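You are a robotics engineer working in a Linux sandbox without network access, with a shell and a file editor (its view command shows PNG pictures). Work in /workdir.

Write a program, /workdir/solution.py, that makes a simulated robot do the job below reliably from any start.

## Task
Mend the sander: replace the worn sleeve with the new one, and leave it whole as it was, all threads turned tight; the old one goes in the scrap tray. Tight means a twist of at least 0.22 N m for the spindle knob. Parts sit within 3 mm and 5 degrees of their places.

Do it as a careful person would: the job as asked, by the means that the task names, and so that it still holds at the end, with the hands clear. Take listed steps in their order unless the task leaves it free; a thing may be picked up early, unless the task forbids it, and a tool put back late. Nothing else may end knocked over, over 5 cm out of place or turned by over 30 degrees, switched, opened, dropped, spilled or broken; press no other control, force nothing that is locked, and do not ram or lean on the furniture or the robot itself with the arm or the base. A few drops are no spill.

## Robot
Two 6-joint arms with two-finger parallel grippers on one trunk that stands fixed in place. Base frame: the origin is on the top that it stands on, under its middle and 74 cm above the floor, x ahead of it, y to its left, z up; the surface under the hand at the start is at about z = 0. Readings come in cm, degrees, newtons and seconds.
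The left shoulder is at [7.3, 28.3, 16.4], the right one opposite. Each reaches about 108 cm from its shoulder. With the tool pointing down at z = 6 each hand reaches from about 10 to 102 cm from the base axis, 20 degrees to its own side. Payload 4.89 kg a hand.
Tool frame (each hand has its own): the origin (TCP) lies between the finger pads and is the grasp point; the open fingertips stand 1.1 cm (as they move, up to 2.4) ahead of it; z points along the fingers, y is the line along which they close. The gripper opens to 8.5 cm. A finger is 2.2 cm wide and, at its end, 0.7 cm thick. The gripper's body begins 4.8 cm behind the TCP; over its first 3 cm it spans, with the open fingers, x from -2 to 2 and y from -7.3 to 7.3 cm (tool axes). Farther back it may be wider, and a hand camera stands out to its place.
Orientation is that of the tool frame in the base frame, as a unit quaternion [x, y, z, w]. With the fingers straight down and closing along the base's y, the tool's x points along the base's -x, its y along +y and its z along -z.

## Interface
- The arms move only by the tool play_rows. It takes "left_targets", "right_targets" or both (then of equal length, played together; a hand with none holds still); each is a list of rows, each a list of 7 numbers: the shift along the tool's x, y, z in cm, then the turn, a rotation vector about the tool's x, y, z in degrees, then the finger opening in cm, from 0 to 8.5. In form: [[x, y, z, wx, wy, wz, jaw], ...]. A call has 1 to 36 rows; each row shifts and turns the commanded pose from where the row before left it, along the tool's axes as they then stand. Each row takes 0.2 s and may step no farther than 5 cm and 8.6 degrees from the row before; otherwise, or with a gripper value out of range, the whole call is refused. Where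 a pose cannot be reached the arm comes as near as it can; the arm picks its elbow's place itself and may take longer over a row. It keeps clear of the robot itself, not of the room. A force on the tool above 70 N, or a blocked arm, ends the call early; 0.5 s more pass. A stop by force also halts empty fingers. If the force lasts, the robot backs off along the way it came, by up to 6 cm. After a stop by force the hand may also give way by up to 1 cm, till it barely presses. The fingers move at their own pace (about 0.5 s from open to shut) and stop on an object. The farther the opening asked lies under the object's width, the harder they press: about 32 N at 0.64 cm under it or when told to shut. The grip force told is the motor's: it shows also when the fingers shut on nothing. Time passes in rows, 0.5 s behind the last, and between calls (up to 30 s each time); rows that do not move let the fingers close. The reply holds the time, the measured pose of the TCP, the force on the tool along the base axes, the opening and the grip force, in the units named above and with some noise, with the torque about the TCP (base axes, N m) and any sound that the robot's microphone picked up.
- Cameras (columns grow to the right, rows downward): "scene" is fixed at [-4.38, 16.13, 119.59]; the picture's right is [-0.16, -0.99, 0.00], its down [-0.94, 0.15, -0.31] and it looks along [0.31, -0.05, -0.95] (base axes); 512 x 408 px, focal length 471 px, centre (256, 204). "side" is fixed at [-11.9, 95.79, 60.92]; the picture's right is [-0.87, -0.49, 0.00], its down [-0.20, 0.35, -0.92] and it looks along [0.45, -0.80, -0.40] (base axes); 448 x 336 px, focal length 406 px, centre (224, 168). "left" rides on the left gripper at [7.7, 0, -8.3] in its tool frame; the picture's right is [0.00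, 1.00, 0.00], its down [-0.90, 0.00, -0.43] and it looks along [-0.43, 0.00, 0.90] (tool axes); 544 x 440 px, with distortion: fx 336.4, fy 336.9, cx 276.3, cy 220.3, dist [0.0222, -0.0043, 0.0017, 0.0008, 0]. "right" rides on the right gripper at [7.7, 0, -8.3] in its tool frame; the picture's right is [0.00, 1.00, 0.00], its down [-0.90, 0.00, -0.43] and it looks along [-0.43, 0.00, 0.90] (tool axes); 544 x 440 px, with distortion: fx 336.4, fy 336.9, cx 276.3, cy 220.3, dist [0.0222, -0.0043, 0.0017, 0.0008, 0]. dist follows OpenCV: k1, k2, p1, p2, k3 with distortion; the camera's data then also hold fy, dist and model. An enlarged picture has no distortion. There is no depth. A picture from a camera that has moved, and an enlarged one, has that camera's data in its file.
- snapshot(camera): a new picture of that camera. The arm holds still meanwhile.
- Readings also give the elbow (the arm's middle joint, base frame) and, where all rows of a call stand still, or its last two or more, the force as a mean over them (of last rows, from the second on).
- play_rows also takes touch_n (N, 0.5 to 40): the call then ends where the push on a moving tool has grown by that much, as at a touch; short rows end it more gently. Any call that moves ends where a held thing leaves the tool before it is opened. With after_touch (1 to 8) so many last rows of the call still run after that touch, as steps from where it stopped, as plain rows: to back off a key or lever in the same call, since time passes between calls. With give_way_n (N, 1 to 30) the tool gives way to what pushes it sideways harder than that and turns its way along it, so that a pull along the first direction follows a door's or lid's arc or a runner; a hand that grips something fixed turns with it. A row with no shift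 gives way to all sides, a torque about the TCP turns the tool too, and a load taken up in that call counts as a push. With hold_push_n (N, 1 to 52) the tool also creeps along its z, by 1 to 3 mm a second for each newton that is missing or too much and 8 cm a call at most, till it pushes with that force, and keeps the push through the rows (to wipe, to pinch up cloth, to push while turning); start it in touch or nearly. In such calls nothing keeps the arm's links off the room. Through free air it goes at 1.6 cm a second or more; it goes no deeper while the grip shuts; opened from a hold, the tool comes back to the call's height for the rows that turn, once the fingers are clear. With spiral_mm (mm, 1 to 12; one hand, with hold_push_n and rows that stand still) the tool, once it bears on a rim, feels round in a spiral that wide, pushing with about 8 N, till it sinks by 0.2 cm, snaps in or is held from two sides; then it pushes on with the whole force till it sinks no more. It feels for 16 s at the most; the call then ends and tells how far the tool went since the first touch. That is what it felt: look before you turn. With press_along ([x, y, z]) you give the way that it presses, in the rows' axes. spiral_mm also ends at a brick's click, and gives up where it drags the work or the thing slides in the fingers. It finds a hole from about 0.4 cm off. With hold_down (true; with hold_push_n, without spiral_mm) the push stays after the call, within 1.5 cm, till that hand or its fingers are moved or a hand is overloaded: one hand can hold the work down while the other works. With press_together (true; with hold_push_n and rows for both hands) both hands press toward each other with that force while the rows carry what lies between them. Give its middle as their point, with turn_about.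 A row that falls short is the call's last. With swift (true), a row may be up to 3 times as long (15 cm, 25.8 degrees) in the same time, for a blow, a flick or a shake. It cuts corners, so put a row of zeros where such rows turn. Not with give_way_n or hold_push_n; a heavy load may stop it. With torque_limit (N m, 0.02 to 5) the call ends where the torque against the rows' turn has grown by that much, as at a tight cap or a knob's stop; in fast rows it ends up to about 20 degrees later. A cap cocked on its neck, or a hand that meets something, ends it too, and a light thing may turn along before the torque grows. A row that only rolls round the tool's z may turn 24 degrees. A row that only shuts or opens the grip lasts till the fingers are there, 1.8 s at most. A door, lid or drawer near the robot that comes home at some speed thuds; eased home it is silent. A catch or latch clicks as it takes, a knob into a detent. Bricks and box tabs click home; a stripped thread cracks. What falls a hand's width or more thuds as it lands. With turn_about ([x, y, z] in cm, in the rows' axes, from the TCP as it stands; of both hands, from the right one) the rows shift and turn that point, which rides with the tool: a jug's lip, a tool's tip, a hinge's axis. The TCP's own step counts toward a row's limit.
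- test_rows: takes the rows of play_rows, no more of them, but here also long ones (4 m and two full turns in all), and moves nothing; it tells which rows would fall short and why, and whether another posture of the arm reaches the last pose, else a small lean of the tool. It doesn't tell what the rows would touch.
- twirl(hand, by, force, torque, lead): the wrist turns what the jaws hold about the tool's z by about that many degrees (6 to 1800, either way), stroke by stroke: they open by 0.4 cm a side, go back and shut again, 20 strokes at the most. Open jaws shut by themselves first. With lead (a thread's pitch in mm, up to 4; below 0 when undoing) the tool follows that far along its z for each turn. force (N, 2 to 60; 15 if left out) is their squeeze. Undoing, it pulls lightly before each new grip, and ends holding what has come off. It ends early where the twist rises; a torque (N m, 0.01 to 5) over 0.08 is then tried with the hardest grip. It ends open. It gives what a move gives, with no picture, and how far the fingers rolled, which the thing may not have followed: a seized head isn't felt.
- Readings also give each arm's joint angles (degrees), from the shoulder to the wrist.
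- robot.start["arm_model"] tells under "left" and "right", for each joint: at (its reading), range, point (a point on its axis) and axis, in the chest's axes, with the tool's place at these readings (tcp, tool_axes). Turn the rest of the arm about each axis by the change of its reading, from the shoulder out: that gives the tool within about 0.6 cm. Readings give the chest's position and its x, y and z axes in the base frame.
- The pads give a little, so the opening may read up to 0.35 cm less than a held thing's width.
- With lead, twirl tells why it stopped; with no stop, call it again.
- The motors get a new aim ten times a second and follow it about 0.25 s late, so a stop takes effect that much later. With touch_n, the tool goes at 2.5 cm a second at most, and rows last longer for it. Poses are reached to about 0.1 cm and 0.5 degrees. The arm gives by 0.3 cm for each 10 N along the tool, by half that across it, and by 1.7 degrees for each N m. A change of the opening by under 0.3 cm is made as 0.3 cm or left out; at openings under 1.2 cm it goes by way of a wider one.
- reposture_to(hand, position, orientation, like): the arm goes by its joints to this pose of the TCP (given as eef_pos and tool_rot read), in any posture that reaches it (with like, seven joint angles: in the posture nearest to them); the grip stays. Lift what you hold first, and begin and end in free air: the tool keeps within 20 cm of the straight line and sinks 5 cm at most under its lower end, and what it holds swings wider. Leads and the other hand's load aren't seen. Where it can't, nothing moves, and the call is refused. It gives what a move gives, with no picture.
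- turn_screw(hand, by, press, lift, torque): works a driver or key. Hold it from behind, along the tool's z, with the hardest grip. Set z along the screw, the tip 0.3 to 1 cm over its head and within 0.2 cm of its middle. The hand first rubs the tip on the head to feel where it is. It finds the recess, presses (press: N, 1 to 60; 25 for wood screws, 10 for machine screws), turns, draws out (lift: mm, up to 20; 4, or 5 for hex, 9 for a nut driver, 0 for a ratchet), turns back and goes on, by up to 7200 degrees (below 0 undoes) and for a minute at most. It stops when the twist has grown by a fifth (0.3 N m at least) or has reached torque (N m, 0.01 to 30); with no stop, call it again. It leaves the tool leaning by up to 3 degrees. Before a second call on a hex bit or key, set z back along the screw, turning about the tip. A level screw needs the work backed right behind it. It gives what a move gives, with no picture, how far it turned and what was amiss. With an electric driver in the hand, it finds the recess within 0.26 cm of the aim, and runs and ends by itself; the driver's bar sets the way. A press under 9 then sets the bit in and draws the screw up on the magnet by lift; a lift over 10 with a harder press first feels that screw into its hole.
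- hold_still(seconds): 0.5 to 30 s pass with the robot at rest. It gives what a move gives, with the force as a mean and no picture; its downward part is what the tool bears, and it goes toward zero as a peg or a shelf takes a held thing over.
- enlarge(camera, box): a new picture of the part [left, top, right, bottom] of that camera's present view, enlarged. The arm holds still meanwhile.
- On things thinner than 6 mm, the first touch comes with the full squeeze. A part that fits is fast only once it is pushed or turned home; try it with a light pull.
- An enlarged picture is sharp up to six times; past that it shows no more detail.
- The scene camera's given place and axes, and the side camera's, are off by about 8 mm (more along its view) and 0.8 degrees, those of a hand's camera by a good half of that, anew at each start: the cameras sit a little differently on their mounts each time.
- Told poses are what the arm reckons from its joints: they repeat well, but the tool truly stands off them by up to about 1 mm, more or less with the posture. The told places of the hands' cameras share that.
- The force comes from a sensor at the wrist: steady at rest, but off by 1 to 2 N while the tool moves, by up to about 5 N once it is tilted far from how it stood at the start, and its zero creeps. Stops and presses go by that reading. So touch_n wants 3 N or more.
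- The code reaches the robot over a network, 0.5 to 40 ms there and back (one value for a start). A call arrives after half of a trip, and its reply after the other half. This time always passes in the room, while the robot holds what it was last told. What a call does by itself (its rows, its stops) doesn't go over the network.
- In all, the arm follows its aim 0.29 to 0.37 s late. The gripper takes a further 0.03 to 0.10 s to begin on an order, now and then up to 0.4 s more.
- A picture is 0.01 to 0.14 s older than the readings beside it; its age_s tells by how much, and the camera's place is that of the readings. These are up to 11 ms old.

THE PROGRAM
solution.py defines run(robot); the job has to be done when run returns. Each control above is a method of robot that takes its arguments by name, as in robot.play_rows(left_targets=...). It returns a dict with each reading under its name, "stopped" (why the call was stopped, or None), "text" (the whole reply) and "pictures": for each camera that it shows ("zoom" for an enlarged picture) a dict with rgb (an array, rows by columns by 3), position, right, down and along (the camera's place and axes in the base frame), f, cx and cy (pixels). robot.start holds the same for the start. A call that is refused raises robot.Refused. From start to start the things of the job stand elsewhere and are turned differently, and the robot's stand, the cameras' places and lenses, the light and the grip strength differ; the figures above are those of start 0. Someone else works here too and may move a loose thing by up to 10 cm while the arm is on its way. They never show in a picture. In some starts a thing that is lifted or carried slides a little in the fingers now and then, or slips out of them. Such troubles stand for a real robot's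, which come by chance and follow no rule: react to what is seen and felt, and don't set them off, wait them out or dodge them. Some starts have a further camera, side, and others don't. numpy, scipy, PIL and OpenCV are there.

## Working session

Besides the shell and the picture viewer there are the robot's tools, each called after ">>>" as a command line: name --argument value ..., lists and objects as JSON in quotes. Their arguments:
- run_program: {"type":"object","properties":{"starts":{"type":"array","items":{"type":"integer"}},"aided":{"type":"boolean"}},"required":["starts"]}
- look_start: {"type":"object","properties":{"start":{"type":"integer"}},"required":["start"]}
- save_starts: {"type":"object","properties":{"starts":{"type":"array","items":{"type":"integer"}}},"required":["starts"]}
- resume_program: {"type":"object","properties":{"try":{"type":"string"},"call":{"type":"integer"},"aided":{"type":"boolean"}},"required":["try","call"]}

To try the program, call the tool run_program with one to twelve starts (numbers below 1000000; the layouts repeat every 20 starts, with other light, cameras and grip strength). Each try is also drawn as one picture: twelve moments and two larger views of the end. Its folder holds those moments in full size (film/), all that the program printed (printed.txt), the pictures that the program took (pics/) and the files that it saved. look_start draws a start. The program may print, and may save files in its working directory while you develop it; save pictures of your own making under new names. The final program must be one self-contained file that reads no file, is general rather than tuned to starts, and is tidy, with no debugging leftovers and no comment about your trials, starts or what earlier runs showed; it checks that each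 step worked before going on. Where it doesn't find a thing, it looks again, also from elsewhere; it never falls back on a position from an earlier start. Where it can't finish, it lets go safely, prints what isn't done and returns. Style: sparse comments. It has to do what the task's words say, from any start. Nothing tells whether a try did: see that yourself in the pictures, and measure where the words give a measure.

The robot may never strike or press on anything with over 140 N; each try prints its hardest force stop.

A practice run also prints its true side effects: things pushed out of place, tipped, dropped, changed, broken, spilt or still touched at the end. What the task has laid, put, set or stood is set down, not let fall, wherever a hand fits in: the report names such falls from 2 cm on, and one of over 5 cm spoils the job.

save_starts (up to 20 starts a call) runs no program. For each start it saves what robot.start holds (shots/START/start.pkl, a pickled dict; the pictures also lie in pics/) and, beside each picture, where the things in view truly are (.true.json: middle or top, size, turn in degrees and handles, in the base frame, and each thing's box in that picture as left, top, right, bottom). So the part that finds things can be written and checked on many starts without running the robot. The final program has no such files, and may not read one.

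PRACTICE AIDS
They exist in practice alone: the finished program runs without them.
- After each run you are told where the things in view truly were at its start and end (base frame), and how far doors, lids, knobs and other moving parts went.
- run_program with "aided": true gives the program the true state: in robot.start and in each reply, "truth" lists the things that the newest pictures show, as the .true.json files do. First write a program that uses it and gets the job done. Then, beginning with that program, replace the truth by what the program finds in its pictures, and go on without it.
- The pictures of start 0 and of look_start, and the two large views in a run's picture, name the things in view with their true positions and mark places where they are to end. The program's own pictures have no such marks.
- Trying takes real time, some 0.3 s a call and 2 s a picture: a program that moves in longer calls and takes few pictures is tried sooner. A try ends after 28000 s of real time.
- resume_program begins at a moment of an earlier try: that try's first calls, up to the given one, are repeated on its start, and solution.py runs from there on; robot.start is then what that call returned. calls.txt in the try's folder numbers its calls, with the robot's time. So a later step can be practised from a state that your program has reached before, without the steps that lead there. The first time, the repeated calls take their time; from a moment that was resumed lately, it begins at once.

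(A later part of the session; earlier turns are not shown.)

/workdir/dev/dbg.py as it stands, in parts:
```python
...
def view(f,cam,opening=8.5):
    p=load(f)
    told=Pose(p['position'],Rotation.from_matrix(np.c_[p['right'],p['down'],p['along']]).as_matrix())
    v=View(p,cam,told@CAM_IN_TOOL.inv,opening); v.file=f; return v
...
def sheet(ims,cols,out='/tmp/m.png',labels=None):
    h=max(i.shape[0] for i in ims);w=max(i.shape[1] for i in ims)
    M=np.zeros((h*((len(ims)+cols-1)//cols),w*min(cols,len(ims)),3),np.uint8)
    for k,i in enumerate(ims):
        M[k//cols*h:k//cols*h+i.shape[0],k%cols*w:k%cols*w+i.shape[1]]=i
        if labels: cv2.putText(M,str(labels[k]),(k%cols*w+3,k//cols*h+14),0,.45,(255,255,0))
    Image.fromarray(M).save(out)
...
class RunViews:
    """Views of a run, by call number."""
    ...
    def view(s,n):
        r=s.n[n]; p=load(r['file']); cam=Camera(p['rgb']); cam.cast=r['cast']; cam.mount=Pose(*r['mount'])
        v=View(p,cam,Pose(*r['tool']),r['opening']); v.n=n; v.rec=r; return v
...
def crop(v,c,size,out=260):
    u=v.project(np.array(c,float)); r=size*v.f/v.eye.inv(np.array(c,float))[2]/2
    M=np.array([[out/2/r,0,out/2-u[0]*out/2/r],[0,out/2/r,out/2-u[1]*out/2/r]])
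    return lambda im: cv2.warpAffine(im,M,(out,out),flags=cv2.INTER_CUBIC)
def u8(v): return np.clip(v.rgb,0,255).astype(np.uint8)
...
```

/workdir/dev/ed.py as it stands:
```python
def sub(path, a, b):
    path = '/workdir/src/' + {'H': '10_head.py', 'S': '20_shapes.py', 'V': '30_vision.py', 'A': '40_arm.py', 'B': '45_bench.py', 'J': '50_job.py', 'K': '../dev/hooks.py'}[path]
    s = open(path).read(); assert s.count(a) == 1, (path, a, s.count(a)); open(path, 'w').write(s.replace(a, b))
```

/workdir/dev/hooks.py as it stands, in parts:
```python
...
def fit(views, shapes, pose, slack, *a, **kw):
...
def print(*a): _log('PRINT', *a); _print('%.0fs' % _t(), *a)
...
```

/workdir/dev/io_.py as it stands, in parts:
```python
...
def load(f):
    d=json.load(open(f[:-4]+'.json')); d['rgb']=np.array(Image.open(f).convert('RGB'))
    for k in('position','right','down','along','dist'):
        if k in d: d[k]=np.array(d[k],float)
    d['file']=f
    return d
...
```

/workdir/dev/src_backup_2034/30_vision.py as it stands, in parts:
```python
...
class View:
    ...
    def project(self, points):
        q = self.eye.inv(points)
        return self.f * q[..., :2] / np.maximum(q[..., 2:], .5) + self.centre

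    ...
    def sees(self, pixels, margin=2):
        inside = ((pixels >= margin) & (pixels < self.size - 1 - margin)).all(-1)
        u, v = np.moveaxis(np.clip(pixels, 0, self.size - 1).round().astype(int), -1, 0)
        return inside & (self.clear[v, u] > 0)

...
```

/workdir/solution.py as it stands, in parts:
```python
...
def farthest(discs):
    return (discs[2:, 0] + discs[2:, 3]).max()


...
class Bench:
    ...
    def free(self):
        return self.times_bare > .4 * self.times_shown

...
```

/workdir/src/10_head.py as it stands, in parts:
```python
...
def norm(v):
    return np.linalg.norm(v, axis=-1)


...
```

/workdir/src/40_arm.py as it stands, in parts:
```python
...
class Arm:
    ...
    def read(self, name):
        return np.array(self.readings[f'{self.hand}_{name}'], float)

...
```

```bash
cd /workdir && sed -n 1,330p src/50_job.py
```

```text
# ---------------------------------------------------------------- the job

PITCH = .125
TIGHT = .36
NUDGES = [(0, 0), (0, 0), (.13, 0), (-.13, 0), (0, .13), (0, -.13), (.2, .2), (-.2, -.2), (.2, -.2), (-.2, .2)]


def make_parts():
    tab, tab_across = Hold((2.2, 0, 14.8), 1, 1.75), Hold((2.2, 0, 14.9), .6, 4.15)
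    guard = Part('guard', GUARD, TABLE_TOP, 2.3, Hold((2.2, 0, 15.8), 0, 1.75), is_round=False, rests={
        ('y', 0): [tab],
        ('y', 103): [Hold((1.8, 0, 7.5), .6, 7.15), tab],
        ('y', -78): [Hold((3, 0, 7.5), .6, 7.15), tab],
        ('x', 90): [Hold((2.4, 2.7, 7.5), .8, 3.95), tab_across],
        ('x', -90): [Hold((2.4, -2.7, 7.5), .8, 3.95), tab_across]})
    head = [Hold((0, 0, 1.3 if skew else 1.8), 1.5, 3.35, skew) for skew in (0, 90, 30, -30, 60, -60)]
    knob = Part('knob', KNOB_TOP, KNOB_SEAT, 2.3, Hold((0, 0, 3.2), 0, 3.35),
                {('y', tilt): head for tilt in (0, 62, 90, 180)}, whole=KNOB, spins=(0, 20, 40))
    disc = [Hold((0, 0, .15), 1.25, 4.6, skew) for skew in (0, 30, -30, 60, -60, 90)]
    washer = Part('washer', WASHER_TOP, WASHER_SEAT, 3.7, Hold((0, 0, 2.9), 0, 2.35), whole=WASHER, rests={
        ('y', 0): [Hold((0, 0, 1.5), 1.9, 2.35)], ('y', 30): disc, ('y', 150): disc, ('y', 180): disc})
    tube = [Hold((0, 0, z), .8, 4.25, skew) for skew in (0, 30, -30) for z in (3.8, 1.8, 5.8)]
    tube.append(Hold((0, 0, 3.8), .8, 7.6, 90))
    sleeves = (Part(name, shape, SLEEVE_SEAT, 8, Hold((0, 0, 7.8), 0, 4.25),
                    {('y', tilt): tube for tilt in (0, 48, 68, 90)}, is_tube=True)
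               for name, shape in (('worn sleeve', WORN_SLEEVE), ('new sleeve', NEW_SLEEVE)))
    return [guard, knob, washer, *sleeves]


class Job:
    def __init__(self, robot):
        readings = dict(robot.start)
        self.arms = [Arm(robot, hand, readings) for hand in ('right', 'left')]
        self.active = None
        self.parts = self.guard, self.knob, self.washer, self.worn, self.new = make_parts()
        self.bench = Bench(self.parts, [arm.base for arm in self.arms])

    # ---- moving about

    def route(self, arm, goal, *then):
        """Poses that lead over what stands between here and the goal; none if the arm can't go there and on."""
        heights, start = self.bench.heights(skip=arm.held), arm.pose
        way = arm.way(start.at_height(0), goal.at_height(0), 1.5, 8)
        passed = [arm.loaded(pose) for pose in way]
        if max(map(farthest, passed)) > max(self.bench.back, farthest(passed[0]) + .5):
            return []
        clear = [self.bench.lift_needed(heights, discs) for discs in passed]
        ends = np.maximum([start.p[2], goal.p[2]], max(clear))
        routes = [[start.at_height(first), goal.at_height(last)]
                  for first, last in (max(ends) + np.zeros(2), ends, max(ends) + np.full(2, 10))]
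        low = np.minimum(np.maximum.accumulate(clear), np.maximum.accumulate(clear[::-1])[::-1])
        # A load is carried low, where a fall does least harm.
        routes.insert(0 if arm.held else len(routes), [pose.at_height(z) for pose, z in zip(way, low)])
        return next((route for route in routes if arm.can(*route[:-1:4], route[-1], goal, *then)), [])

    def travel(self, arm, goal):
        route = self.route(arm, goal)
        if route:
            arm.go(route[0])
            arm.go(route[-1], via=route[1:-1])
            arm.go(goal)
        return bool(route)

    def reach(self, arm, goal):
        if not self.travel(arm, goal):
            raise Setback(f'the {arm.hand} arm has no way there')

    def park(self, arm):
        place = at(arm.base * [1, 1.05] + [32, 0], 48)
        if norm(arm.pose.p - place) > 3:
            self.reach(arm, tool_pose(place, arm.heading(place) + np.clip(arm.twist(arm.pose), -90, 90)))

    def use(self, arm):
        """Make this the working arm: the other one stands aside."""
        if self.active is not arm:
            self.park(next(other for other in self.arms if other is not arm))
            self.active = arm
        if arm.sander:
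            self.set_sander(arm.sander)
        elif self.bench.sander:
            self.study_sander(arm)

    def roomiest(self, arm, poses, part, most=np.inf, cost=lambda pose: 0):
        """Of these poses of the tool, a reachable one with room round the hand and little to turn."""
        heights = self.bench.heights(skip=part)
        now = arm.twist(arm.pose)
        ranked = []
        for pose in poses:
            crowding, twist = self.bench.crowding(heights, arm.discs(pose, part.opened)), arm.twist(pose)
            if abs(twist) < MAX_TWIST - 8 and crowding < most:
                ranked.append((crowding + cost(pose) + abs(twist - now) / 400 + abs(twist) / 600, pose))
        for _, pose in sorted(ranked, key=lambda entry: entry[0])[:12]:
            if self.route(arm, pose.moved(3 * UP) if arm.held else pose @ Pose(-5 * UP), pose):
                return pose
        return None

    # ---- looking for things

    def glance(self, arm):
        view = arm.look()
        if arm.held:
            return view.without((arm.pose @ arm.grip)(arm.held.whole.points))
        if arm.sander:
            self.bench.note(view)
        return view

    def views_of(self, arm, point, height):
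        """Views of a point from a few sides."""
        now = np.clip(arm.twist(arm.pose), -70, 70)
        for twist in (0, 90, -90):
            yaw = arm.heading(point) + wrap(now + twist)
            back = rot('z', yaw)[:, 0] * (.3 * (height + 8.3) - 7.7)
            pose = tool_pose(np.minimum(point + height * UP - back, [self.bench.back - 13, np.inf, np.inf]), yaw)
            lift = self.bench.lift_needed(self.bench.heights(skip=arm.held), arm.loaded(pose))
            if self.travel(arm, pose.moved(max(lift, 0) * UP)):
                yield self.glance(arm)

    def lookouts(self, arm):
        side = np.sign(arm.base[1])
        for x, y, yaw in ((30, 2, 0), (34, 28, 0), (34, 26, -140), (48, 12, -90), (46, 40, 90), (50, 0, -170)):
            if self.travel(arm, tool_pose([x, side * y, 48], side * yaw)):
                yield self.glance(arm)

    def searching(self, near):
        """Views about a point, then of the whole bench, from either arm."""
        arms = sorted(self.arms, key=lambda arm: arm is not self.active)
        for arm in arms:
            self.use(arm)
            if arm.held:
                yield self.glance(arm)
            if near is not None:
                yield from self.views_of(arm, at(near, self.bench.level(near) + 4), 34)
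            yield from self.lookouts(arm)
            if arm.held:
                return

    def sightings(self, view, shape, turns):
        """Poses at which a loose thing of this shape may lie, with their scores, the likeliest first."""
        bench, found = self.bench, []
        finder = by_edges if shape.tone == 'any' else by_colour
        for level in (0, TABLE_TOP):
            shown = bench.unblocked(view, level)
            if level and shape.tone == 'red':
                shown = shown.without(bench.sander(RING.blob[0]))
            for score, pose in finder(shown, shape, turns, level):
                middle = pose(shape.middle)
                if abs(bench.level(middle) - level) < 1 and (level or bench.includes(middle)):
                    found.append((score, pose))
        return sorted(found, key=lambda entry: -entry[0])

    def close_views(self, part, point):
        arm = self.active
        for view in itertools.islice(self.views_of(arm, point, 11 + part.whole.size), 2):
            yield view, arm.look(zoom_on=point) if part.small else view

    def examine(self, part, point):
        """Look closely at a point; tells whether the part lies there."""
        views, starts, span = [], [], part.whole.size / 2 + 2.5
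        for view, close in self.close_views(part, point):
            views.append(self.bench.unblocked(close, self.bench.level(point)))
            around = view.within(point + block(*[(2 - 2 * span, 2 * span - 2)] * 3))
            poses = [pose for _, pose in self.sightings(around, part.whole, part.turns)
                     if norm(part.middle(pose) - point) < span]
            for tilt in {round(pose.tilt) for pose in poses}:
                starts += [pose for pose in poses if round(pose.tilt) == tilt][:3]
        fits = [fit(views, [part.whole], pose, (.5, .5, .3, 6, 6, 10), (20, 12, 8, 5, 3, 2, 2)) for pose in starts]
        fits = [(pose, support) for pose, support in fits if -.35 < self.bench.clearance(part, pose) < 1.1]
        pose, support = max(fits, key=lambda entry: entry[1], default=(None, 0))
        if support > (.48 if part.small else .62):
            part.pose = pose
            self.bench.explain(pose(part.whole.points))
        return part.pose is not None

    def on_spindle(self, part):
        """Tells whether the part sits on its seat or on the way there."""
        seat = self.bench.sander.moved(part.seat * UP)
        views = [close for _, close in self.close_views(part, part.middle(seat))]
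        starts = [seat.moved(height * UP) for height in np.arange(0, part.entry + 1, .6) if views]
        fits = [fit([self.spindle_hidden(view, part, pose) for view in views], [part.shape], pose,
                    (.2, .2, .4, 3, 3, 3)) for pose in starts]
        pose, support = max(fits, key=lambda entry: entry[1], default=(None, 0))
        if support > (.6 if part.is_tube else .5) and norm((pose.p - seat.p)[:2]) < .8:
            part.pose, part.seated = pose, True
        return part.seated

    def locate(self, part, near, views=()):
        """Tells whether the part was found: at the point, else round it, else anywhere on the bench."""
        bench, ruled_out = self.bench, []
        if near is not None:
            from_seat = norm(near[:2] - bench.sander(part.shape.middle)[:2])
            if (from_seat < 2.5 and self.on_spindle(part)
                    or self.examine(part, at(near, bench.level(near) + part.shape.middle[2]))
                    or 2.5 <= from_seat < 15 and self.on_spindle(part)):
                return True
        for view in itertools.chain(views, self.searching(near)):
            spots = [part.middle(pose) for _, pose in self.sightings(view, part.whole, part.turns)]
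            for _ in range(2):
                spots = [spot for spot in spots
                         if all(arm is not self.active or norm(spot - other) > 3 for arm, other in ruled_out)]
                if spots:
                    if self.examine(part, spots[0]):
                        return True
                    ruled_out.append((self.active, spots[0]))
        return False

    def search(self, part, near, views=()):
        part.pose, part.seated = None, False
        if not self.locate(part, near, views):
            raise Failed(f'the {part.name} is nowhere to be seen')

    def find_tray(self, views=()):
        near = self.bench.tray.p if self.bench.tray else None
        for view in itertools.chain(views, self.searching(near)):
            for overlap, pose in self.sightings(view, TRAY, [rot('z', yaw) for yaw in range(0, 180, 15)]):
                pose, support = fit([self.bench.unblocked(view, 0)], [TRAY], pose, (1, 1, .15, 1.5, 1.5, 10))
                if overlap > .82 and support > .6 and pose.p[2] < 1:
                    self.bench.tray = pose
                    self.bench.explain(pose(TRAY_RIM))
                    return
        raise Failed('the scrap tray is nowhere to be seen')

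    def find_sander(self):
        for arm in self.arms:
            self.use(arm)
            for view in self.lookouts(arm):
                for overlap, pose in by_colour(view, GUARD, [rot('z', yaw) for yaw in ALL_YAWS], TABLE_TOP):
                    pose, support = fit([view], [GUARD], pose, (1, 1, .5, 1, 1, 10))
                    if overlap > .75 and support > .6:
                        self.bench.sander = sander = Pose(at(pose.p, 0), rot('z', pose.yaw))
                        for part in (self.guard, self.knob, self.washer, self.worn):
                            part.pose, part.seated = sander.moved(part.seat * UP), True
                        return [view, *self.study_sander(arm)]
        raise Failed('the sander is nowhere to be seen')

    def set_sander(self, pose):
        for part in self.parts:
            if part.seated:
                part.pose = pose @ self.bench.sander.inv @ part.pose
        self.bench.sander = pose

    def study_sander(self, arm):
        """Look from all round; that fixes both the spindle's place and the camera's true mount."""
        top = next((part for part in self.parts if part.seated), None)
        shapes = [TABLE] + ([] if top is self.guard else [RING])
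        if top and top is not self.washer:
            shapes.append(top.shape.raised(top.seat))
        sander, views, close = self.bench.sander, [], []
        way = -1 if arm.twist(arm.pose) > 0 else 1
        for height in (36 if top is self.guard else 29, 42):
            for twist, extra in ((-150, 0), (-50, 4), (50, 0), (150, 4)):
                place = at(sander([2 if top is self.guard else 0, 0, 0]), height + extra)
                if self.travel(arm, tool_pose(place, arm.heading(place) + way * twist)):
                    views.append(self.glance(arm))
                    if top is self.knob:
                        close.append(arm.look(zoom_on=sander([0, 0, 21])))
            way = -way
            if len(views) < 3:
                continue
            loose = dict(slack=(1, 1, 0, 0, 0, 2), mount_slack=(.5, .5, .7, .6, .6, .6))
            pose, support = fit(views, shapes, sander, reaches=(24, 16, 12, 8, 5, 3), **loose)
            pose, support = fit(views + close, shapes, pose, reaches=(5, 3, 2, 2), **loose)
            if support > .55:
                arm.sander = pose
                self.set_sander(pose)
                for view in views:
                    self.bench.note(view)
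                return views
        raise Failed('the sander could not be measured')

    def confirm(self, arm, part, close=False):
        """Measure the part again where it should be; tells whether it is there."""
        view = arm.look(part.middle() if close and part.small else None)
        pose, support = fit([view], [part.seen], part.pose, (.5, .5, .1, 1, 1, 4))
        there = support > (.35 if part.askew else .5)
        if there:
            part.pose = pose
        return there

    def spindle_hidden(self, view, part, pose):
        """The view without what shows of the spindle above a part that sits on it."""
        top, sander = pose(part.shape.points)[:, 2].max(), self.bench.sander
        if top < SPINDLE_TIP and norm((pose.p - sander.p)[:2]) < 1:
            return view.without(sander(cylinder(.6, top, SPINDLE_TIP)))
        return view

    def inspect(self, arm):
        """Measure how the held part sits in the fingers; gives its pose."""
        part, tool = arm.held, arm.pose
        if not arm.grips(part.hold.width):
            raise Lost('the fingers are empty')
        best, best_support = tool @ arm.grip, .27
        expected = best
        view = self.spindle_hidden(arm.look(part.middle(expected) if part.small else None), part, expected)
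        for slide in np.array([0, 1, -1, 2, -2, 3, 4, 5, 6, -3]) * (.2 if part.small else .4):
            pose, support = fit([view], [part.seen], expected.moved(-slide * UP), (.3, .1, .5, 1, 3, 2), axes=tool.R)
            if support > best_support + .08:
                best, best_support = pose, support
            if support > .62:
                break
        arm.grip, part.pose = tool.inv @ best, best
        return best

    # ---- taking and putting

    def close_on(self, arm, part):
        arm.set_jaw(part.hold.width - .25 if part.is_tube else 0)
        if part.small and part.hold.skew:
            part.hold = part.hold._replace(width=max(arm.read('opening'), 1.5))
        if not arm.grips(part.hold.width):
            raise Lost('it did not come between the fingers')
        arm.held, arm.grip = part, arm.pose.inv @ part.pose
        self.inspect(arm)

    def take(self, arm, part, tool):
        arm.set_jaw(part.opened)
        self.reach(arm, tool @ Pose(-5 * UP))
        if not part.seated:
            before = part.pose
            if not self.confirm(arm, part):
                raise Lost('it has moved')
            turn = turned(Rotation.from_matrix(part.pose.R @ before.R.T).as_rotvec() * UP)
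            tool = Pose(part.pose(part.hold.point) + turn @ (tool.p - before(part.hold.point)), turn @ tool.R)
        aim = part.middle()
        arm.go(tool @ Pose(-4.5 * UP), fine=True)
        if arm.feel(4.4 * tool.R[:, 2], 6, step=.5):
            raise Lost("something is in the fingers' way")
        arm.go(tool, fine=True)
        if not (part.seated or self.confirm(arm, part, close=True) or part.askew) or norm(part.middle() - aim) > .5:
```

```bash
cd /workdir && sed -n 330,620p src/50_job.py; cat dev/hooks.py dev/x_slip.py dev/dbg.py build.sh; ls dev
```

```text
        if not (part.seated or self.confirm(arm, part, close=True) or part.askew) or norm(part.middle() - aim) > .5:
            raise Lost('it has moved')
        self.close_on(arm, part)

    def pick(self, part, arms):
        for arm, part.hold in itertools.product(arms, part.holds()):
            self.use(arm)
            if part is self.knob and part.seated:
                place = part.pose(part.grasp.point)
                tool = tool_pose(place, arm.heading(place) - MAX_TWIST)
            else:
                grasps = part.grasps(self.bench.level(part.middle()))
                tool = self.roomiest(arm, grasps, part, cost=part.awkwardness)
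            if tool:
                self.take(arm, part, tool)
                self.draw_off(arm) if part.seated else arm.go(arm.pose.moved(2 * UP), step=1)
                self.inspect(arm)
                return arm
        raise Lost('the hands find no way to it')

    def draw_off(self, arm):
        part = arm.held
        if part is self.knob:
            self.unscrew(arm)
        elif arm.feel(2.5 * UP, 12, step=.5):
            self.inspect(arm)
            raise Setback('it is stuck')
        if part is self.worn and self.drum_came_along(arm):
            raise Setback('the drum came up with it')
        arm.go(arm.pose.moved((part.seat + part.entry + 1 - self.inspect(arm).p[2]) * UP), step=1.5)
        part.seated = False
        if part is self.guard:
            arm.go(arm.pose.moved(10 * arm.sander.R[:, 0]))

    def drum_came_along(self, arm):
        """The spindle's end shows inside the half-drawn sleeve, unless the drum hides it."""
        arm.go(arm.pose.moved((SLEEVE_SEAT + 4.8 - self.inspect(arm).p[2]) * UP), step=1.5)
        view = arm.look(zoom_on=arm.sander(SPINDLE_TIP * UP))
        end, around = (view.sample(view.tones['light'], view.project(arm.sander(circle(r, SPINDLE_TIP)))[None])
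                       for r in (.2, .8))
        return np.percentile(end, 75) - np.median(around) < .5

    def places(self, arm, radius):
        """Free spots for the held part: near, with room round them, and off the other parts' ways to the spindle."""
        part, bench = arm.held, self.bench
        room = cv2.distanceTransform((bench.heights(skip=part) == 0).astype(np.uint8), cv2.DIST_L2, 5) - radius
        from_base, spots = norm(bench.xy - arm.base), (bench.xy - bench.sander.p[:2]) @ [1, 1j]
        cost = norm(bench.xy - part.middle()[:2]) + .3 * np.maximum(from_base - 45, 0)
        cost += 2 * np.maximum(bench.xy[..., 0] - bench.back + (26 if part.small or part.askew else 19), 0)
        cost -= 3 * np.minimum(room, 8) if part.askew else 1.5 * np.minimum(room, 6)
        for other in self.parts:
            if other is not part and other.pose and not other.seated:
                spot = (other.middle() - bench.sander.p)[:2] @ [1, 1j]
                apart = np.abs(np.angle(spots / spot)) * np.minimum(np.abs(spots), abs(spot))
                cost += 2 * np.maximum(8 + other.shape.size / 2 - apart, 0)
        cramped = (room < 1.5) | (from_base < 29) | (bench.xy[..., 0] < 15) | (norm(bench.xy) < 24)
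        cost[cramped | (from_base > 65)] = np.inf
        while np.isfinite(cost.min()):
            xy = bench.xy[np.unravel_index(cost.argmin(), cost.shape)]
            cost[norm(bench.xy - xy) < 4] = np.inf
            yield xy

    def free_place(self, arm):
        """A pose on the bench for the held part, as upright as the hand can make it."""
        part = arm.held
        for attitude, most in itertools.product(part.attitudes(arm.pose, arm.grip), (1.5, 10)):
            radius = norm(((part.whole.points - part.whole.middle) @ attitude.T)[:, :2]).max()
            for xy in itertools.islice(self.places(arm, radius), 25):
                tool = self.roomiest(arm, self.holding(arm, xy, 0, attitude), part, most)
                if tool:
                    return tool @ arm.grip
        raise Failed(f'there is no room on the bench for the {part.name}')

    def holding(self, arm, xy, level, attitude=np.eye(3)):
        """Poses of the tool that rest the held part on that level, so turned that it can be taken from above."""
        poses = (resting(arm.held.whole, rot('z', yaw) @ attitude, xy, level) for yaw in ALL_YAWS)
        return [pose @ arm.grip.inv for pose in poses if arm.held.is_round or pose.tilt > 12
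                or abs(arm.twist(tool_pose(pose.p, pose.yaw + 180))) < MAX_TWIST - 20]

    def set_down(self, arm, place):
        part = arm.held
        self.reach(arm, place.moved(3 * UP) @ arm.grip.inv)
        self.inspect(arm)
        arm.go(place.moved(1.2 * UP) @ arm.grip.inv, step=1)
        arm.feel(-(2.3 if part.askew else 1.8) * UP, 3.5, step=.3)
        if abs(self.bench.clearance(part, self.inspect(arm))) > (1.2 if part.askew else .45):
            self.bench.avoid(part.middle())
            arm.go(arm.pose.moved(3 * UP))
            raise Setback('it does not stand on the surface')
        self.release(arm)
        if part.askew or not self.confirm(arm, part):
            self.search(part, part.middle())

    def release(self, arm):
        arm.let_go(arm.held.opened)
        arm.back_off()

    def lay_aside(self, arm):
        self.set_down(arm, self.free_place(arm))

    def scrap(self, arm):
        bench, attitude = self.bench, self.worn.attitudes(arm.pose, arm.grip)[-1]
        for _ in range(4):
            tool = self.roomiest(arm, self.holding(arm, bench.tray.p[:2], .4, attitude), self.worn)
            if not tool:
                raise Setback('the tray is out of reach')
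            self.reach(arm, tool.moved(6 * UP))
            turn, aim = (tool @ arm.grip).R, bench.tray.p
            self.inspect(arm)
            pose, support = fit([self.glance(arm)], [TRAY], bench.tray, (1, 1, .1, 0, 0, 5), (20, 12, 8, 5, 3, 2))
            if support > .5:
                bench.tray = pose
            else:
                self.find_tray()
            if norm(bench.tray.p - aim) < 1:
                break
        self.set_down(arm, resting(WORN_SLEEVE, turn, bench.tray.p[:2], .4))
        if not bench.in_tray(self.worn.middle()):
            raise Setback('it is not in the tray')

    def slide_on(self, arm):
        """Lower the held part onto its seat; the knob only as far as the thread's start."""
        part, sander = arm.held, arm.sander
        seat = sander.moved(part.seat * UP)
        if part.is_round:
            tool = self.roomiest(arm, self.holding(arm, seat.p[:2], part.seat + part.entry), part)
            if not tool:
                raise Setback('the spindle is out of reach')
            yaw = arm.heading(seat.p) + MAX_TWIST if part is self.knob else tool.yaw
            seat = Pose(seat.p, rot('z', yaw - arm.grip.inv.yaw))
        entry = seat.moved(part.entry * UP)
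        if part is self.guard:
            self.reach(arm, entry.moved(sander.R @ [10, 0, 1]) @ arm.grip.inv)
            self.inspect(arm)
            arm.go(entry.moved(UP) @ arm.grip.inv, step=2)
        else:
            self.reach(arm, entry.moved(1.5 * UP) @ arm.grip.inv)
        for nudge in NUDGES:
            self.inspect(arm)
            arm.go(entry.moved(at(nudge, 0)) @ arm.grip.inv, step=1, fine=True)
            arm.feel(-(part.entry + .4) * UP, 4.5, step=.4)
            height = self.inspect(arm).p[2] - seat.p[2]
            if height < (1.25 if part is self.knob else .22):
                part.seated = True
                return
            arm.go(arm.pose.moved((part.entry - height) * UP), step=1)
        raise Setback('it does not go onto its seat')

    def refit(self, arm):
        part = arm.held
        self.slide_on(arm)
        if part is self.knob:
            self.screw_in(arm)
        self.release(arm)
        if part is not self.washer:
            seat = arm.sander.moved(part.seat * UP)
            pose, support = fit([self.spindle_hidden(arm.look(), part, seat)], [part.shape], part.pose,
                                (.3, .3, .3, 1, 1, 2))
            if support < .4 or norm(pose.p - seat.p) > .3 or pose.tilt > 4:
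                raise Lost('it did not stay on its seat')

    # ---- the knob's thread

    def regrip(self, arm, twist, height):
        """Open, roll to that twist of the wrist and shut again on the knob, which stands so high above its seat."""
        self.knob.pose = arm.sander.moved((KNOB_SEAT + height) * UP)
        place = self.knob.pose(self.knob.grasp.point)
        arm.let_go(4.4)
        arm.roll(twist - arm.twist(arm.pose))
        arm.go(tool_pose(place, arm.heading(place) + twist), fine=True)
        self.close_on(arm, self.knob)

    def unscrew(self, arm):
        stroke = 2 * MAX_TWIST
        for _ in range(14):
            arm.roll(stroke, rise=PITCH * stroke / 360)
            height = self.inspect(arm).p[2] - KNOB_SEAT
            if height > .5 and not arm.feel(.6 * UP, 5, step=.15):
                return
            self.regrip(arm, -MAX_TWIST, height)
        raise Failed('the knob does not come off')

    def screw_in(self, arm):
        for _ in range(16):
            height = self.inspect(arm).p[2] - KNOB_SEAT
            stroke, idle = arm.twist(arm.pose) + MAX_TWIST, arm.read('moment')[2]
            pace = 23.5 if height > .3 else 8
            if arm.roll(-stroke, rise=-PITCH * stroke / 360, pace=pace, torque_limit=.12):
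                while arm.twist(arm.pose) > 2 - MAX_TWIST:
                    torque = arm.read('moment')[2] - idle
                    if torque > TIGHT:
                        if self.inspect(arm).p[2] - KNOB_SEAT > .2:
                            raise Setback('it is tight before it is home')
                        return
                    arm.roll(-1.5 if torque > .06 else -8)
            self.regrip(arm, MAX_TWIST, self.inspect(arm).p[2] - KNOB_SEAT)
        raise Failed('the knob does not tighten')

    # ---- the whole

    def put_back(self, arm):
        """Be rid of the held part: on its seat if it is still on the sander, else on the bench."""
        part = arm.held
        if part.seated:
            arm.feel(-((arm.pose @ arm.grip).p[2] - part.seat + .3) * UP, 4.5)
            self.inspect(arm)
            self.release(arm)
        else:
            self.lay_aside(arm)

    def recover(self, part):
        """Get to where the hand is empty and it is known where the part is, and whatever it may have hit."""
        arm = self.active
        if arm.held:
            self.put_back(arm)
        elif part.lost_at is not None:
            arm.set_jaw(part.opened)
            if norm(arm.pose.p - part.lost_at) < 15:
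                arm.back_off()
            self.search(part, part.lost_at)
            fell, part.lost_at = part.lost_at[2] > part.middle()[2] + 3, None
            for other in self.parts:
                if fell and other is not part and not other.seated and norm(other.middle() - part.middle()) < 15:
                    self.search(other, other.middle())

    def handle(self, part, deliver, arms):
        for _ in range(10):
            try:
                self.recover(part)
                arm = self.pick(part, arms)
                if not part.askew or part is self.worn:
                    return deliver(arm)
                self.lay_aside(arm)
            except Setback as trouble:
                print(f'{part.name}: {trouble}; trying again')
                arm = self.active
                if isinstance(trouble, Lost):
                    part.lost_at = part.middle(arm.pose @ arm.grip if arm.held else None)
                    arm.held = arm.grip = None
        raise Failed(f'the {part.name} could not be handled')

    def nearest(self, point):
        return sorted(self.arms, key=lambda arm: norm(arm.base - point[:2]))

    def prepare(self):
        views = self.find_sander()
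        self.bench.note(views[0])
        views += itertools.islice(self.lookouts(self.active), 1, 3)
        self.search(self.new, None, views)
        self.find_tray(views)

    def take_knob_off(self, arms):
        self.use(arms[0])
        self.study_sander(arms[0])
        self.handle(self.knob, self.lay_aside, arms)

    def steps(self):
        yield 'find the sander, the new sleeve and the tray', self.prepare
        arms = self.nearest(self.new.pose.p)
        yield 'take the guard off', lambda: self.handle(self.guard, self.lay_aside, arms)
        yield 'take the knob off', lambda: self.take_knob_off(arms)
        yield 'take the washer off', lambda: self.handle(self.washer, self.lay_aside, arms)
        yield 'scrap the worn sleeve', lambda: self.handle(self.worn, self.scrap, self.nearest(self.bench.tray.p))
        for part in (self.new, self.washer, self.knob, self.guard):
            yield f'fit the {part.name}', lambda: self.handle(part, self.refit, arms)

    def lower(self, arm):
        arm.feel(-arm.pose.p[2] * UP, 4.5)
        self.release(arm)


def run(robot):
    job, troubles = Job(robot), (Failed, Setback, robot.Refused)
    try:
        for name, step in job.steps():
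            step()
        print('The sander is mended.')
    except troubles as trouble:
        print(f'Not done: {name} and what follows ({trouble}).')
    arm = job.active or job.arms[0]
    for way_out in (job.put_back, job.lower):
        with contextlib.suppress(*troubles):
            if arm.held:
                way_out(arm)
    with contextlib.suppress(*troubles):
        job.park(arm)


# ======== dev hooks (not part of the final program)
import pickle as _pk, traceback as _tb
np.set_printoptions(precision=2, suppress=True, linewidth=200)
_LOG = []; _V = []; _T = {}; _J = []
def _t(): return _J[0].arms[0].readings['t'] if _J else 0
def _log(*a): _LOG.append('%6.1f ' % _t() + ' '.join(str(x) for x in a))
def _pp(p): return 'None' if p is None else '%s y%.1f t%.1f' % (p.p, p.yaw, p.tilt)
class _R:
    def __init__(s, r): s.r = r; s.n = 0; s.start = r.start; s.Refused = r.Refused
    def __getattr__(s, k):
        def f(**kw):
            s.n += 1
            o = getattr(s.r, k)(**kw)
            if k in ('snapshot', 'enlarge'):
                _T.clear(); _T.update({t['name']: t for t in o.get('truth', [])})
            elif k == 'play_rows':
                h = 'right' if 'right_targets' in kw else 'left'
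                ex = [l[:160] for l in o['text'].split('\n') if not l.startswith(('left_', 'right_', 'chest', 't:', 'right joints', 'left joints', 'stopped in', 'head pan'))]
                rows = kw[h + '_targets']
                _LOG.append('%6.1f    #%d %s n%d %s p%s F%s M%.3f op%s g%s %s %s' % (o['t'], s.n, h[0], len(rows), {a: b for a, b in kw.items() if 'targets' not in a} or '', o[h + '_eef_pos'], o[h + '_force'], o[h + '_moment'][2], o[h + '_opening'], o[h + '_grasp_force'], (o['stopped'] or '')[-50:], ex or ''))
            elif k == 'test_rows' and 'fall short' in o['text']: _log('   #%d cannot' % s.n, o['text'][:200].replace('\n', ' '))
            return o
        return f
_look = Arm.look
def _look2(s, zoom_on=None):
    v = _look(s, zoom_on); v.n = s.robot.n
    _V.append(dict(n=v.n, hand=s.hand, zoom=zoom_on is not None, tool=(v.tool.p, v.tool.R), opening=float(s.read('opening')), mount=(s.camera.mount.p, s.camera.mount.R), cast=s.camera.cast, truth=dict(_T), fits=[]))
    return v
Arm.look = _look2
_NAMES = {id(GUARD): 'spindle guard', id(KNOB): 'spindle knob', id(KNOB_TOP): 'spindle knob', id(WASHER): 'collar washer', id(WASHER_TOP): 'collar washer', id(NEW_SLEEVE): 'new sleeve', id(WORN_SLEEVE): 'worn sleeve', id(TRAY): 'scrap'}
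_fit = fit
def fit(views, shapes, pose, slack, *a, **kw):
    p, sup = _fit(views, shapes, pose, slack, *a, **kw)
    name = _NAMES.get(id(shapes[0]), 'sander'); who = _tb.extract_stack(limit=2)[0].name; err = ''
    rec = [r for r in _V if r['n'] == views[0].n][0]
    rec['fits'].append((name, who, (pose.p, pose.R), (p.p, p.R), float(sup)))
    t = rec['truth'].get(name)
    if t and 'centre' in t: err = 'ERR %s tilt %s' % (p(shapes[0].middle) - t['centre'], t['tilt'])
    if name == 'sander': err = 'mount %s %s' % (views[0].camera.mount.p, Rotation.from_matrix(views[0].camera.mount.R).as_rotvec(degrees=True))
    _log('  fit', who, name, 'v%d' % views[0].n, 'sup %.2f' % sup, _pp(p), 'd', p.p - pose.p, err)
    return p, sup
def _wrap(name):
    f = getattr(Job, name)
    def g(s, *a, **k):
        _log('>', name, *[getattr(x, 'name', None) or getattr(x, 'hand', None) or (_pp(x) + ' pitch %.0f' % x.pitch if isinstance(x, Pose) else x if isinstance(x, np.ndarray) else '') for x in a])
        o = f(s, *a, **k)
        if isinstance(o, (Pose, bool, np.bool_)): _log('<', name, _pp(o) if isinstance(o, Pose) else o)
        if name == 'free_place': _MAPS.append(s.bench.heights())
        return o
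    setattr(Job, name, g)
_MAPS = []
_roomiest = Job.roomiest
def _roomiest2(s, arm, poses, part, most=np.inf, **k):
    o = _roomiest(s, arm, poses, part, most, **k)
    if most == np.inf:
        _MAPS.append(s.bench.heights(skip=part))
        _log('  roomiest', arm.hand, part.name, len(poses), 'map', len(_MAPS) - 1, o and 'yaw %.0f pitch %.0f twist %.0f crowd %.1f' % (o.yaw, o.pitch, arm.twist(o), s.bench.crowding(_MAPS[-1], arm.discs(o, part.opened))))
    return o
Job.roomiest = _roomiest2
for _n in 'study_sander search find_tray take draw_off drum_came_along free_place set_down scrap slide_on screw_in unscrew examine on_spindle put_back'.split():
    if hasattr(Job, _n): _wrap(_n)
_init = Job.__init__
def _init2(s, r): _init(s, r); _J[:] = [s]
Job.__init__ = _init2
_print = print
def print(*a): _log('PRINT', *a); _print('%.0fs' % _t(), *a)
_run = run
def run(robot):
    try: _run(_R(robot))
    except Exception: _log(_tb.format_exc()); _print(_tb.format_exc()[-900:])
    finally:
        open('log.txt', 'w').write('\n'.join(_LOG) + '\n'); _pk.dump(dict(views=_V, maps=_MAPS), open('views.pkl', 'wb'))

# ======== experiment: let a chosen part fall out of the fingers on a chosen carry
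_PLAN = [('guard', 0), ('knob', 0), ('washer', 0), ('worn sleeve', 0), ('new sleeve', 0), ('washer', 1), ('knob', 1), ('guard', 1)]
_S = dict(todo=[], left=None, picks={})
_pick = Job.pick
def _pick2(job, part, arms):
    _S['left'] = None
    arm = _pick(job, part, arms)
    back = int(job.new.seated)
    if (part.name, back) in _S['todo'] and not part.askew:
        _S['todo'].remove((part.name, back)); _S['left'] = _rng.uniform(0.5, 18 if part is job.guard else 36)
    return arm
Job.pick = _pick2
_play = Arm.play
def _play2(arm, rows, **limits):
    if arm.held and _S['left'] is not None and not arm.held.seated:
        for k, r in enumerate(rows):
            _S['left'] -= norm(r[:3])
            if _S['left'] < 0:
                _S['left'] = None
                tail = [list(r) for r in (rows[k:k + 2] + [[0] * 7] * 2)[:2]]
                for r in tail: r[6] = min(8.5, arm.held.hold.width + 1)
                try: _play(arm, rows[:k] + tail)
                except Lost: pass
                _play(arm, [[0] * 6 + [arm.jaw]])
                _log('DROP', arm.held.name, 'at', arm.pose.p)
                raise Lost('injected drop at %s' % (arm.pose @ arm.grip).p.round())
    return _play(arm, rows, **limits)
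Arm.play = _play2
_search = Job.search
def _search2(job, part, near, views=()):
    try: _search(job, part, near, views)
    finally:
        t = _T.get(_NAMES[id(part.shape)])
        if not views and (not t or not part.pose or norm(part.middle() - t['centre']) > .6 or abs(t['tilt']) > 5): _print('   ', part.name, 'true', t and (t['centre'], t['tilt']), 'found', part.pose and (part.middle().round(1), round(part.pose.tilt)), 'seated' * part.seated)
Job.search = _search2
_run2 = run
def run(robot):
    global _rng
    _rng = np.random.default_rng(int(abs(robot.start['right_eef_pos'][0] * 100) + robot.start['pictures']['left']['rgb'].sum()))
    _S['todo'] = [_PLAN[i] for i in _rng.permutation(8)[:_N_DROPS]]
    _run2(robot)
_N_DROPS = 3
import sys,glob; sys.path.insert(0,'/workdir/dev')
from io_ import *
for f in sorted(glob.glob('/workdir/src/[1-4]*.py')): exec(compile(open(f).read(),f,'exec'))
CAM_IN_TOOL=Pose([7.7,0,-8.3],Rotation.from_matrix(np.c_[[0,1,0],[-.903,0,-.4296],[-.4296,0,.903]]).as_matrix())
def view(f,cam,opening=8.5):
    p=load(f)
    told=Pose(p['position'],Rotation.from_matrix(np.c_[p['right'],p['down'],p['along']]).as_matrix())
    v=View(p,cam,told@CAM_IN_TOOL.inv,opening); v.file=f; return v
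def overlay(v,shapes,pose,crop=None,scale=2,clear=False):
    im=cv2.resize(np.clip(v.rgb,0,255).astype(np.uint8),None,fx=scale,fy=scale,interpolation=cv2.INTER_CUBIC)
    if clear:
        c=cv2.resize(v.clear,None,fx=scale,fy=scale,interpolation=cv2.INTER_NEAREST)
        cs,_=cv2.findContours(c,cv2.RETR_LIST,cv2.CHAIN_APPROX_NONE);cv2.drawContours(im,cs,-1,(0,255,255),1)
    allp=[]
    for s in shapes:
        for P,N,t,sg in expected_edges(v,s,pose):
            uv=v.project(P);allp.append(uv)
            off,w=find_edges(v,P,N,t,sg,3)
            for (a,b),o,ww in zip(uv,off,w):
                cv2.circle(im,(int((a+.5)*scale-.5+.5),int((b+.5)*scale-.5+.5)),1 if scale>1.5 else 0,(0,255,0) if abs(o)<1.2 and ww>.5 else (0,80,255),-1)
    if crop and allp:
        a=np.concatenate(allp);m=((a.min(0)+a.max(0))/2*scale).astype(int)
        x0=int(np.clip(m[0]-crop//2,0,max(0,im.shape[1]-crop)));y0=int(np.clip(m[1]-crop//2,0,max(0,im.shape[0]-crop)))
        im=im[y0:y0+crop,x0:x0+crop]
    return im
def sheet(ims,cols,out='/tmp/m.png',labels=None):
    h=max(i.shape[0] for i in ims);w=max(i.shape[1] for i in ims)
    M=np.zeros((h*((len(ims)+cols-1)//cols),w*min(cols,len(ims)),3),np.uint8)
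    for k,i in enumerate(ims):
        M[k//cols*h:k//cols*h+i.shape[0],k%cols*w:k%cols*w+i.shape[1]]=i
        if labels: cv2.putText(M,str(labels[k]),(k%cols*w+3,k//cols*h+14),0,.45,(255,255,0))
    Image.fromarray(M).save(out)
def pics(run,kind='*'): return sorted(glob.glob(f'/workdir/runs/{run}/pics/*_{kind}.png'))
np.set_printoptions(precision=3,suppress=True,linewidth=170)
import pickle
class RunViews:
    """Views of a run, by call number."""
    def __init__(s,run):
        s.run=run; s.d=pickle.load(open(f'/workdir/runs/{run}/views.pkl','rb')); s.recs=s.d['views']
        s.files=[f for f in sorted(glob.glob(f'/workdir/runs/{run}/pics/*.png'),key=lambda f:int(f.split('/')[-1].split('_')[0])) if not f.split('/')[-1].startswith('000')]
        s.byfile={}
        cand=[(f,json.load(open(f[:-4]+'.json'))) for f in s.files if f.endswith(('_zoom.png','_left.png','_right.png'))]
        k=0
        for r in s.recs:
            eye=Pose(*r['tool'])@CAM_IN_TOOL
            kind='zoom' if r['zoom'] else r['hand']
            j=k
            while j<len(cand) and not(cand[j][0].endswith(kind+'.png') and norm(np.array(cand[j][1]['position'])-eye.p)<.15): j+=1
            if j<len(cand): r['file']=cand[j][0]; k=j+1
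        s.n={r['n']:r for r in s.recs}
    def view(s,n):
        r=s.n[n]; p=load(r['file']); cam=Camera(p['rgb']); cam.cast=r['cast']; cam.mount=Pose(*r['mount'])
        v=View(p,cam,Pose(*r['tool']),r['opening']); v.n=n; v.rec=r; return v
import re
def drops(run):
    """[(part name, truth name, [view numbers])] after each DROP line"""
    R=RunViews(run); L=open(f'/workdir/runs/{run}/log.txt').read().split('\n'); out=[]; last=0; cur=None
    TN={'guard':'spindle guard','knob':'spindle knob','washer':'collar washer'}
    for l in L:
        m=re.search(r'#(\d+)',l)
        if m: last=int(m.group(1))
        m=re.search(r'DROP (.*) at',l)
        if m: cur=[m.group(1),TN.get(m.group(1),m.group(1)),last,9999]; out.append(cur)
        if cur and cur[3]==9999 and re.search(r'> (take|study)|PRINT',l): cur[3]=last+3
    return R,[(a,b,[r['n'] for r in R.recs if lo<r['n']<=hi and 'file' in r]) for a,b,lo,hi in out]
def crop(v,c,size,out=260):
    u=v.project(np.array(c,float)); r=size*v.f/v.eye.inv(np.array(c,float))[2]/2
    M=np.array([[out/2/r,0,out/2-u[0]*out/2/r],[0,out/2/r,out/2-u[1]*out/2/r]])
    return lambda im: cv2.warpAffine(im,M,(out,out),flags=cv2.INTER_CUBIC)
def u8(v): return np.clip(v.rgb,0,255).astype(np.uint8)
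RUNS16=['016_start%d'%s for s in (1,3,4,9,26,27,28,31,32,35)]
#!/bin/sh
# ./build.sh [extra dev files...]
cd /workdir; cat src/[0-9]*.py "$@" > solution.py; python3 -c "import ast;ast.parse(open('solution.py').read())"; wc -l solution.py
a1.py
a2.py
a3.py
dbg.py
e1.py
e2.py
e3.py
e4.py
e5.py
e6.py
e7.py
ed.py
geo.py
hooks.py
ins.py
io_.py
lib0.py
lib1.py
lost.py
maps.py
quiet.txt
sec.sh
src_backup_1947
src_backup_2034
t_edges.py
t_exam.py
t_find.py
t_map.py
t_rank.py
x_drop.py
x_slip.py
```

```bash
cd /workdir && cat dev/ed.py dev/sec.sh dev/t_rank.py dev/t_find.py dev/lost.py; ls shots | head -50 | tr '\n' ' '; python3 - <<'E'
import json,glob,numpy as np
for s in range(20):
    T={}
    for f in glob.glob(f'shots/{s}/pics/*.true.json'):
        d=json.load(open(f)); d=d if isinstance(d,list) else d.get('things',d)
        for t in d: T[t['name']]=t
    g=lambda n: np.round(T[n].get('centre',T[n].get('top'))[:2],0) if n in T else None
    print(s,g('spindle knob'),g('scrap'),g('new sleeve'), round(float(np.linalg.norm(g('scrap')-[6,42]))) if 'scrap' in T else None)
E
```

```text
def sub(path, a, b):
    path = '/workdir/src/' + {'H': '10_head.py', 'S': '20_shapes.py', 'V': '30_vision.py', 'A': '40_arm.py', 'B': '45_bench.py', 'J': '50_job.py', 'K': '../dev/hooks.py'}[path]
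    s = open(path).read(); assert s.count(a) == 1, (path, a, s.count(a)); open(path, 'w').write(s.replace(a, b))
#!/bin/sh
# sec.sh run 'start regex' 'end regex'
awk -v a="$2" -v b="$3" '$0~a{f=1} f&&n++>0&&b!=""&&$0~b{exit} f{print}' runs/$1/log.txt | grep -v recognise | sed 's/es on the row.*//' | cut -c1-${W:-150}
import sys
exec(open('/workdir/dev/t_find.py').read().split('if __name__')[0])
import multiprocessing as mp
def cases(run,full):
    R=RunViews(run); out=[]
    for r in R.recs:
        t=r['truth'].get(full)
        if 'file' not in r or r['zoom'] or not t or t['centre'][2]>4 or r['tool'][0][2]<30 or abs(t['tilt'])<MINT: continue
        v=R.view(r['n']); c=np.array(t['centre'])
        if v.sees(v.project(c)[None],10)[0] and norm(v.eye.p-c)<1.5*v.eye.p[2]: out.append((run,r['n'],c,t['tilt']))
    return out[::1+len(out)//5]
def one(a):
    run,n,c,tilt=a; R=RunViews(run); v=R.view(n); j,part=mkjob(R,NM,n); s=j.sightings(v,part.whole,part.turns); spots=[]
    for sc,p in s:
        m=part.middle(p)
        if all(norm(m-q)>3 for q in spots): spots.append(m)
        if len(spots)>9: break
    hit=[i for i,q in enumerate(spots) if norm(q-c)<3]
    return '%s:t%d=%s'%(run[-2:].strip('t'),tilt,hit[0] if hit else 'x')
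NM=sys.argv[1]; MINT=int(sys.argv[2]); full=[v for k,v in TN.items() if NM in k][0]
cs=[c for run in sys.argv[3:] for c in cases(run,full)]
with mp.Pool(2) as p: print(' '.join(p.map(one,cs)))
exec(open('/workdir/dev/dbg.py').read())
src=open('/workdir/src/50_job.py').read(); exec(src[:src.index('def run(')])
TN={'guard':'spindle guard','knob':'spindle knob','washer':'collar washer','worn sleeve':'worn sleeve','new sleeve':'new sleeve'}
def mkjob(R,part_name,n):
    j=Job.__new__(Job); j.parts=j.guard,j.knob,j.washer,j.worn,j.new=make_parts(); j.bench=Bench(j.parts,[np.array([6,42]),np.array([6,-42])])
    j.bench.times_bare+=1; j.bench.times_shown+=1
    for r in R.recs:
        if r['n']>n: break
        for f in r['fits']:
            if f[0]=='sander': j.bench.sander=Pose(*f[3])
            if f[0]=='scrap' and f[4]>.6: j.bench.tray=Pose(*f[3])
            for p in j.parts:
                if f[0]==TN[p.name] and f[4]>.5 and f[1] in('confirm','examine','refit'): p.pose=Pose(*f[3])
    for p in j.parts[:4]:
        if p.pose is None: p.pose=j.bench.sander.moved(p.seat*UP)
    part=[p for p in j.parts if part_name in p.name][0]; part.pose=None
    return j,part
if __name__=='__main__':
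    run,nm=sys.argv[1:3]; R=RunViews(run); full=[v for k,v in TN.items() if nm in k][0]
    c=np.array([r for r in R.recs if full in r['truth']][-1]['truth'][full]['centre']); k=0; ims=[];L=[]
    for r in R.recs:
        if 'file' not in r or r['zoom'] or full not in r['truth'] or norm(np.array(r['truth'][full]['centre'])-c)>.5: continue
        v=R.view(r['n'])
        if not v.sees(v.project(c)[None],5)[0]: continue
        j,part=mkjob(R,nm,r['n']); s=j.sightings(v,part.whole,part.turns)
        hit=[i for i,(sc,p) in enumerate(s) if norm(part.middle(p)-c)<2.5]
        print(r['n'],'d%.0f'%norm(v.eye.p-c),'steep %.2f'%(norm(v.eye.p-c)/v.eye.p[2]),'top',['%.2f'%x[0] for x in s[:3]],'hit',hit[:1],hit and '%.2f'%s[hit[0]][0]); k+=1
        ims.append(crop(v,c,14,160)(u8(v))); L.append(r['n'])
        if k>15: break
    sheet(ims,8,labels=L)
exec(open('/workdir/dev/dbg.py').read())
# lost.py run name [size] : closest views of the part at its last true place
ims=[];L=[]
for a in sys.argv[1:]:
    run,nm,*sz=a.split(':'); R=RunViews(run); nm=[k for k in ('spindle guard','spindle knob','collar washer','worn sleeve','new sleeve') if nm in k][0]
    t=[r for r in R.recs if nm in r['truth']][-1]['truth'][nm]; c=t['centre']; print(run,nm,c,t['tilt']); vs=[]
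    for r in R.recs:
        if 'file' not in r or nm not in r['truth'] or norm(np.array(r['truth'][nm]['centre'])-c)>.5: continue
        v=R.view(r['n'])
        if v.sees(v.project(np.array(c))[None],20)[0]: vs.append((norm(v.eye.p-c),v.n,v))
    for d,n,v in sorted(vs)[:4]: ims.append(crop(v,c,float(sz[0]) if sz else 16,300)(u8(v))); L.append(f'{run[-7:]} v{n} d{d:.0f}')
sheet(ims,4,labels=L)
0 1 10 11 12 13 14 15 16 17 18 19 2 3 4 5 6 7 8 9 0 [23.  6.] [25. 31.] [ 27. -18.] 22
1 None [30. 21.] [ 39. -21.] 32
2 [23.  6.] [25. 31.] [ 19. -21.] 22
3 [33. -4.] [35. 21.] [ 41. -39.] 36
4 [33. 11.] [35. 36.] [ 43. -14.] 30
5 [28. -9.] [30. 16.] [ 39. -45.] 35
6 [33. -4.] [35. 21.] [ 43. -23.] 36
7 [33.  1.] [35. 26.] [ 29. -16.] 33
8 [23.  1.] [25. 26.] [ 30. -18.] 25
9 [23. -4.] [25. 21.] [ 14. -22.] 28
10 [28. -4.] [30. 21.] [ 39. -28.] 32
11 [23. -4.] [25. 21.] [ 30. -21.] 28
12 [23.  1.] [25. 26.] [ 18. -19.] 25
13 [28.  6.] [30. 31.] [ 20. -21.] 26
14 [33. -4.] [35. 21.] [ 19. -14.] 36
15 None [25. 31.] [ 27. -12.] 22
16 [28.  6.] [30. 31.] [ 34. -15.] 26
17 [28. 11.] [30. 36.] [ 29. -18.] 25
18 [33. 11.] [35. 36.] [ 29. -13.] 30
19 [28.  6.] [30. 31.] [ 35. -14.] 26
```

```bash
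cd /workdir && cp -r src dev/src_backup_2250 && PYTHONPATH=dev python3 - <<'E'
from ed import sub
sub('A','''    def turn(self, start, goal):''','''    def outside(self, p):
        """How far a point lies outside the area in which the arm's links stay over the bench."""
        distance = norm(p[:2] - self.base)
        return max(0, 3 - p[0], 15 - distance, distance - 78)

    def turn(self, start, goal):''')
sub('J','''        if max(map(farthest, passed)) > max(self.bench.back, farthest(passed[0]) + .5):
            return []
''','''        strays = [max(arm.outside(pose.p), farthest(discs) - self.bench.back) for pose, discs in zip(way, passed)]
        if strays[-1] > 0 or max(strays) > strays[0] + .5:
            return []
''')
sub('B','''        near = norm(self.xy - p[:2]) < 14
        return p[0] < self.back + 1.5 and self.free[near].sum() > .2 * near.sum()''','''        """Tells whether a point lies on the bench and off the robot."""
        near = norm(self.xy - p[:2]) < 14
        on_robot = norm(p[:2]) < 10 or any(norm(base.mean(0)[:2] - p[:2]) < 11 for base in self.bases)
        return 3 < p[0] < self.back + 1.5 and not on_robot and self.free[near].sum() > .2 * near.sum()''')
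sub('J','''        pose, support = fit([view], [part.seen], part.pose, (.5, .5, .1, 1, 1, 4))
        there = support > (.35 if part.askew else .5)
''','''        fits = [fit([view], [shape], part.pose, (.5, .5, .1, 1, 1, 4)) for shape in (part.seen, part.whole)]
        there = max(support for _, support in fits) > (.35 if part.askew else .45)
        pose = fits[fits[1][1] > fits[0][1] + .1][0]
''')
E
python3 - <<'E'
exec(open('/workdir/dev/dbg.py').read())
ims=[];L=[]
for run in ['022_start3','022_start6','022_start9','022_start11','022_start13','022_start15','023_start23']:
    R=RunViews(run); k=0
    for r in R.recs:
        t=r['truth'].get('spindle knob')
        if 'file' in r and r['zoom'] and t and abs(t['tilt'])>20 and t['centre'][2]<13 and any(f[1]=='examine' for f in r['fits']) :
            v=R.view(r['n']); c=np.array(t['centre'])
            if v.sees(v.project(c)[None],20)[0] and k<2:
                ims.append(crop(v,c,6,300)(u8(v))); L.append('%s v%d t%d %.2f'%(run[-7:],r['n'],t['tilt'],max(f[4] for f in r['fits']))); k+=1
sheet(ims,4,labels=L)
E
```

```text
(no output)
```

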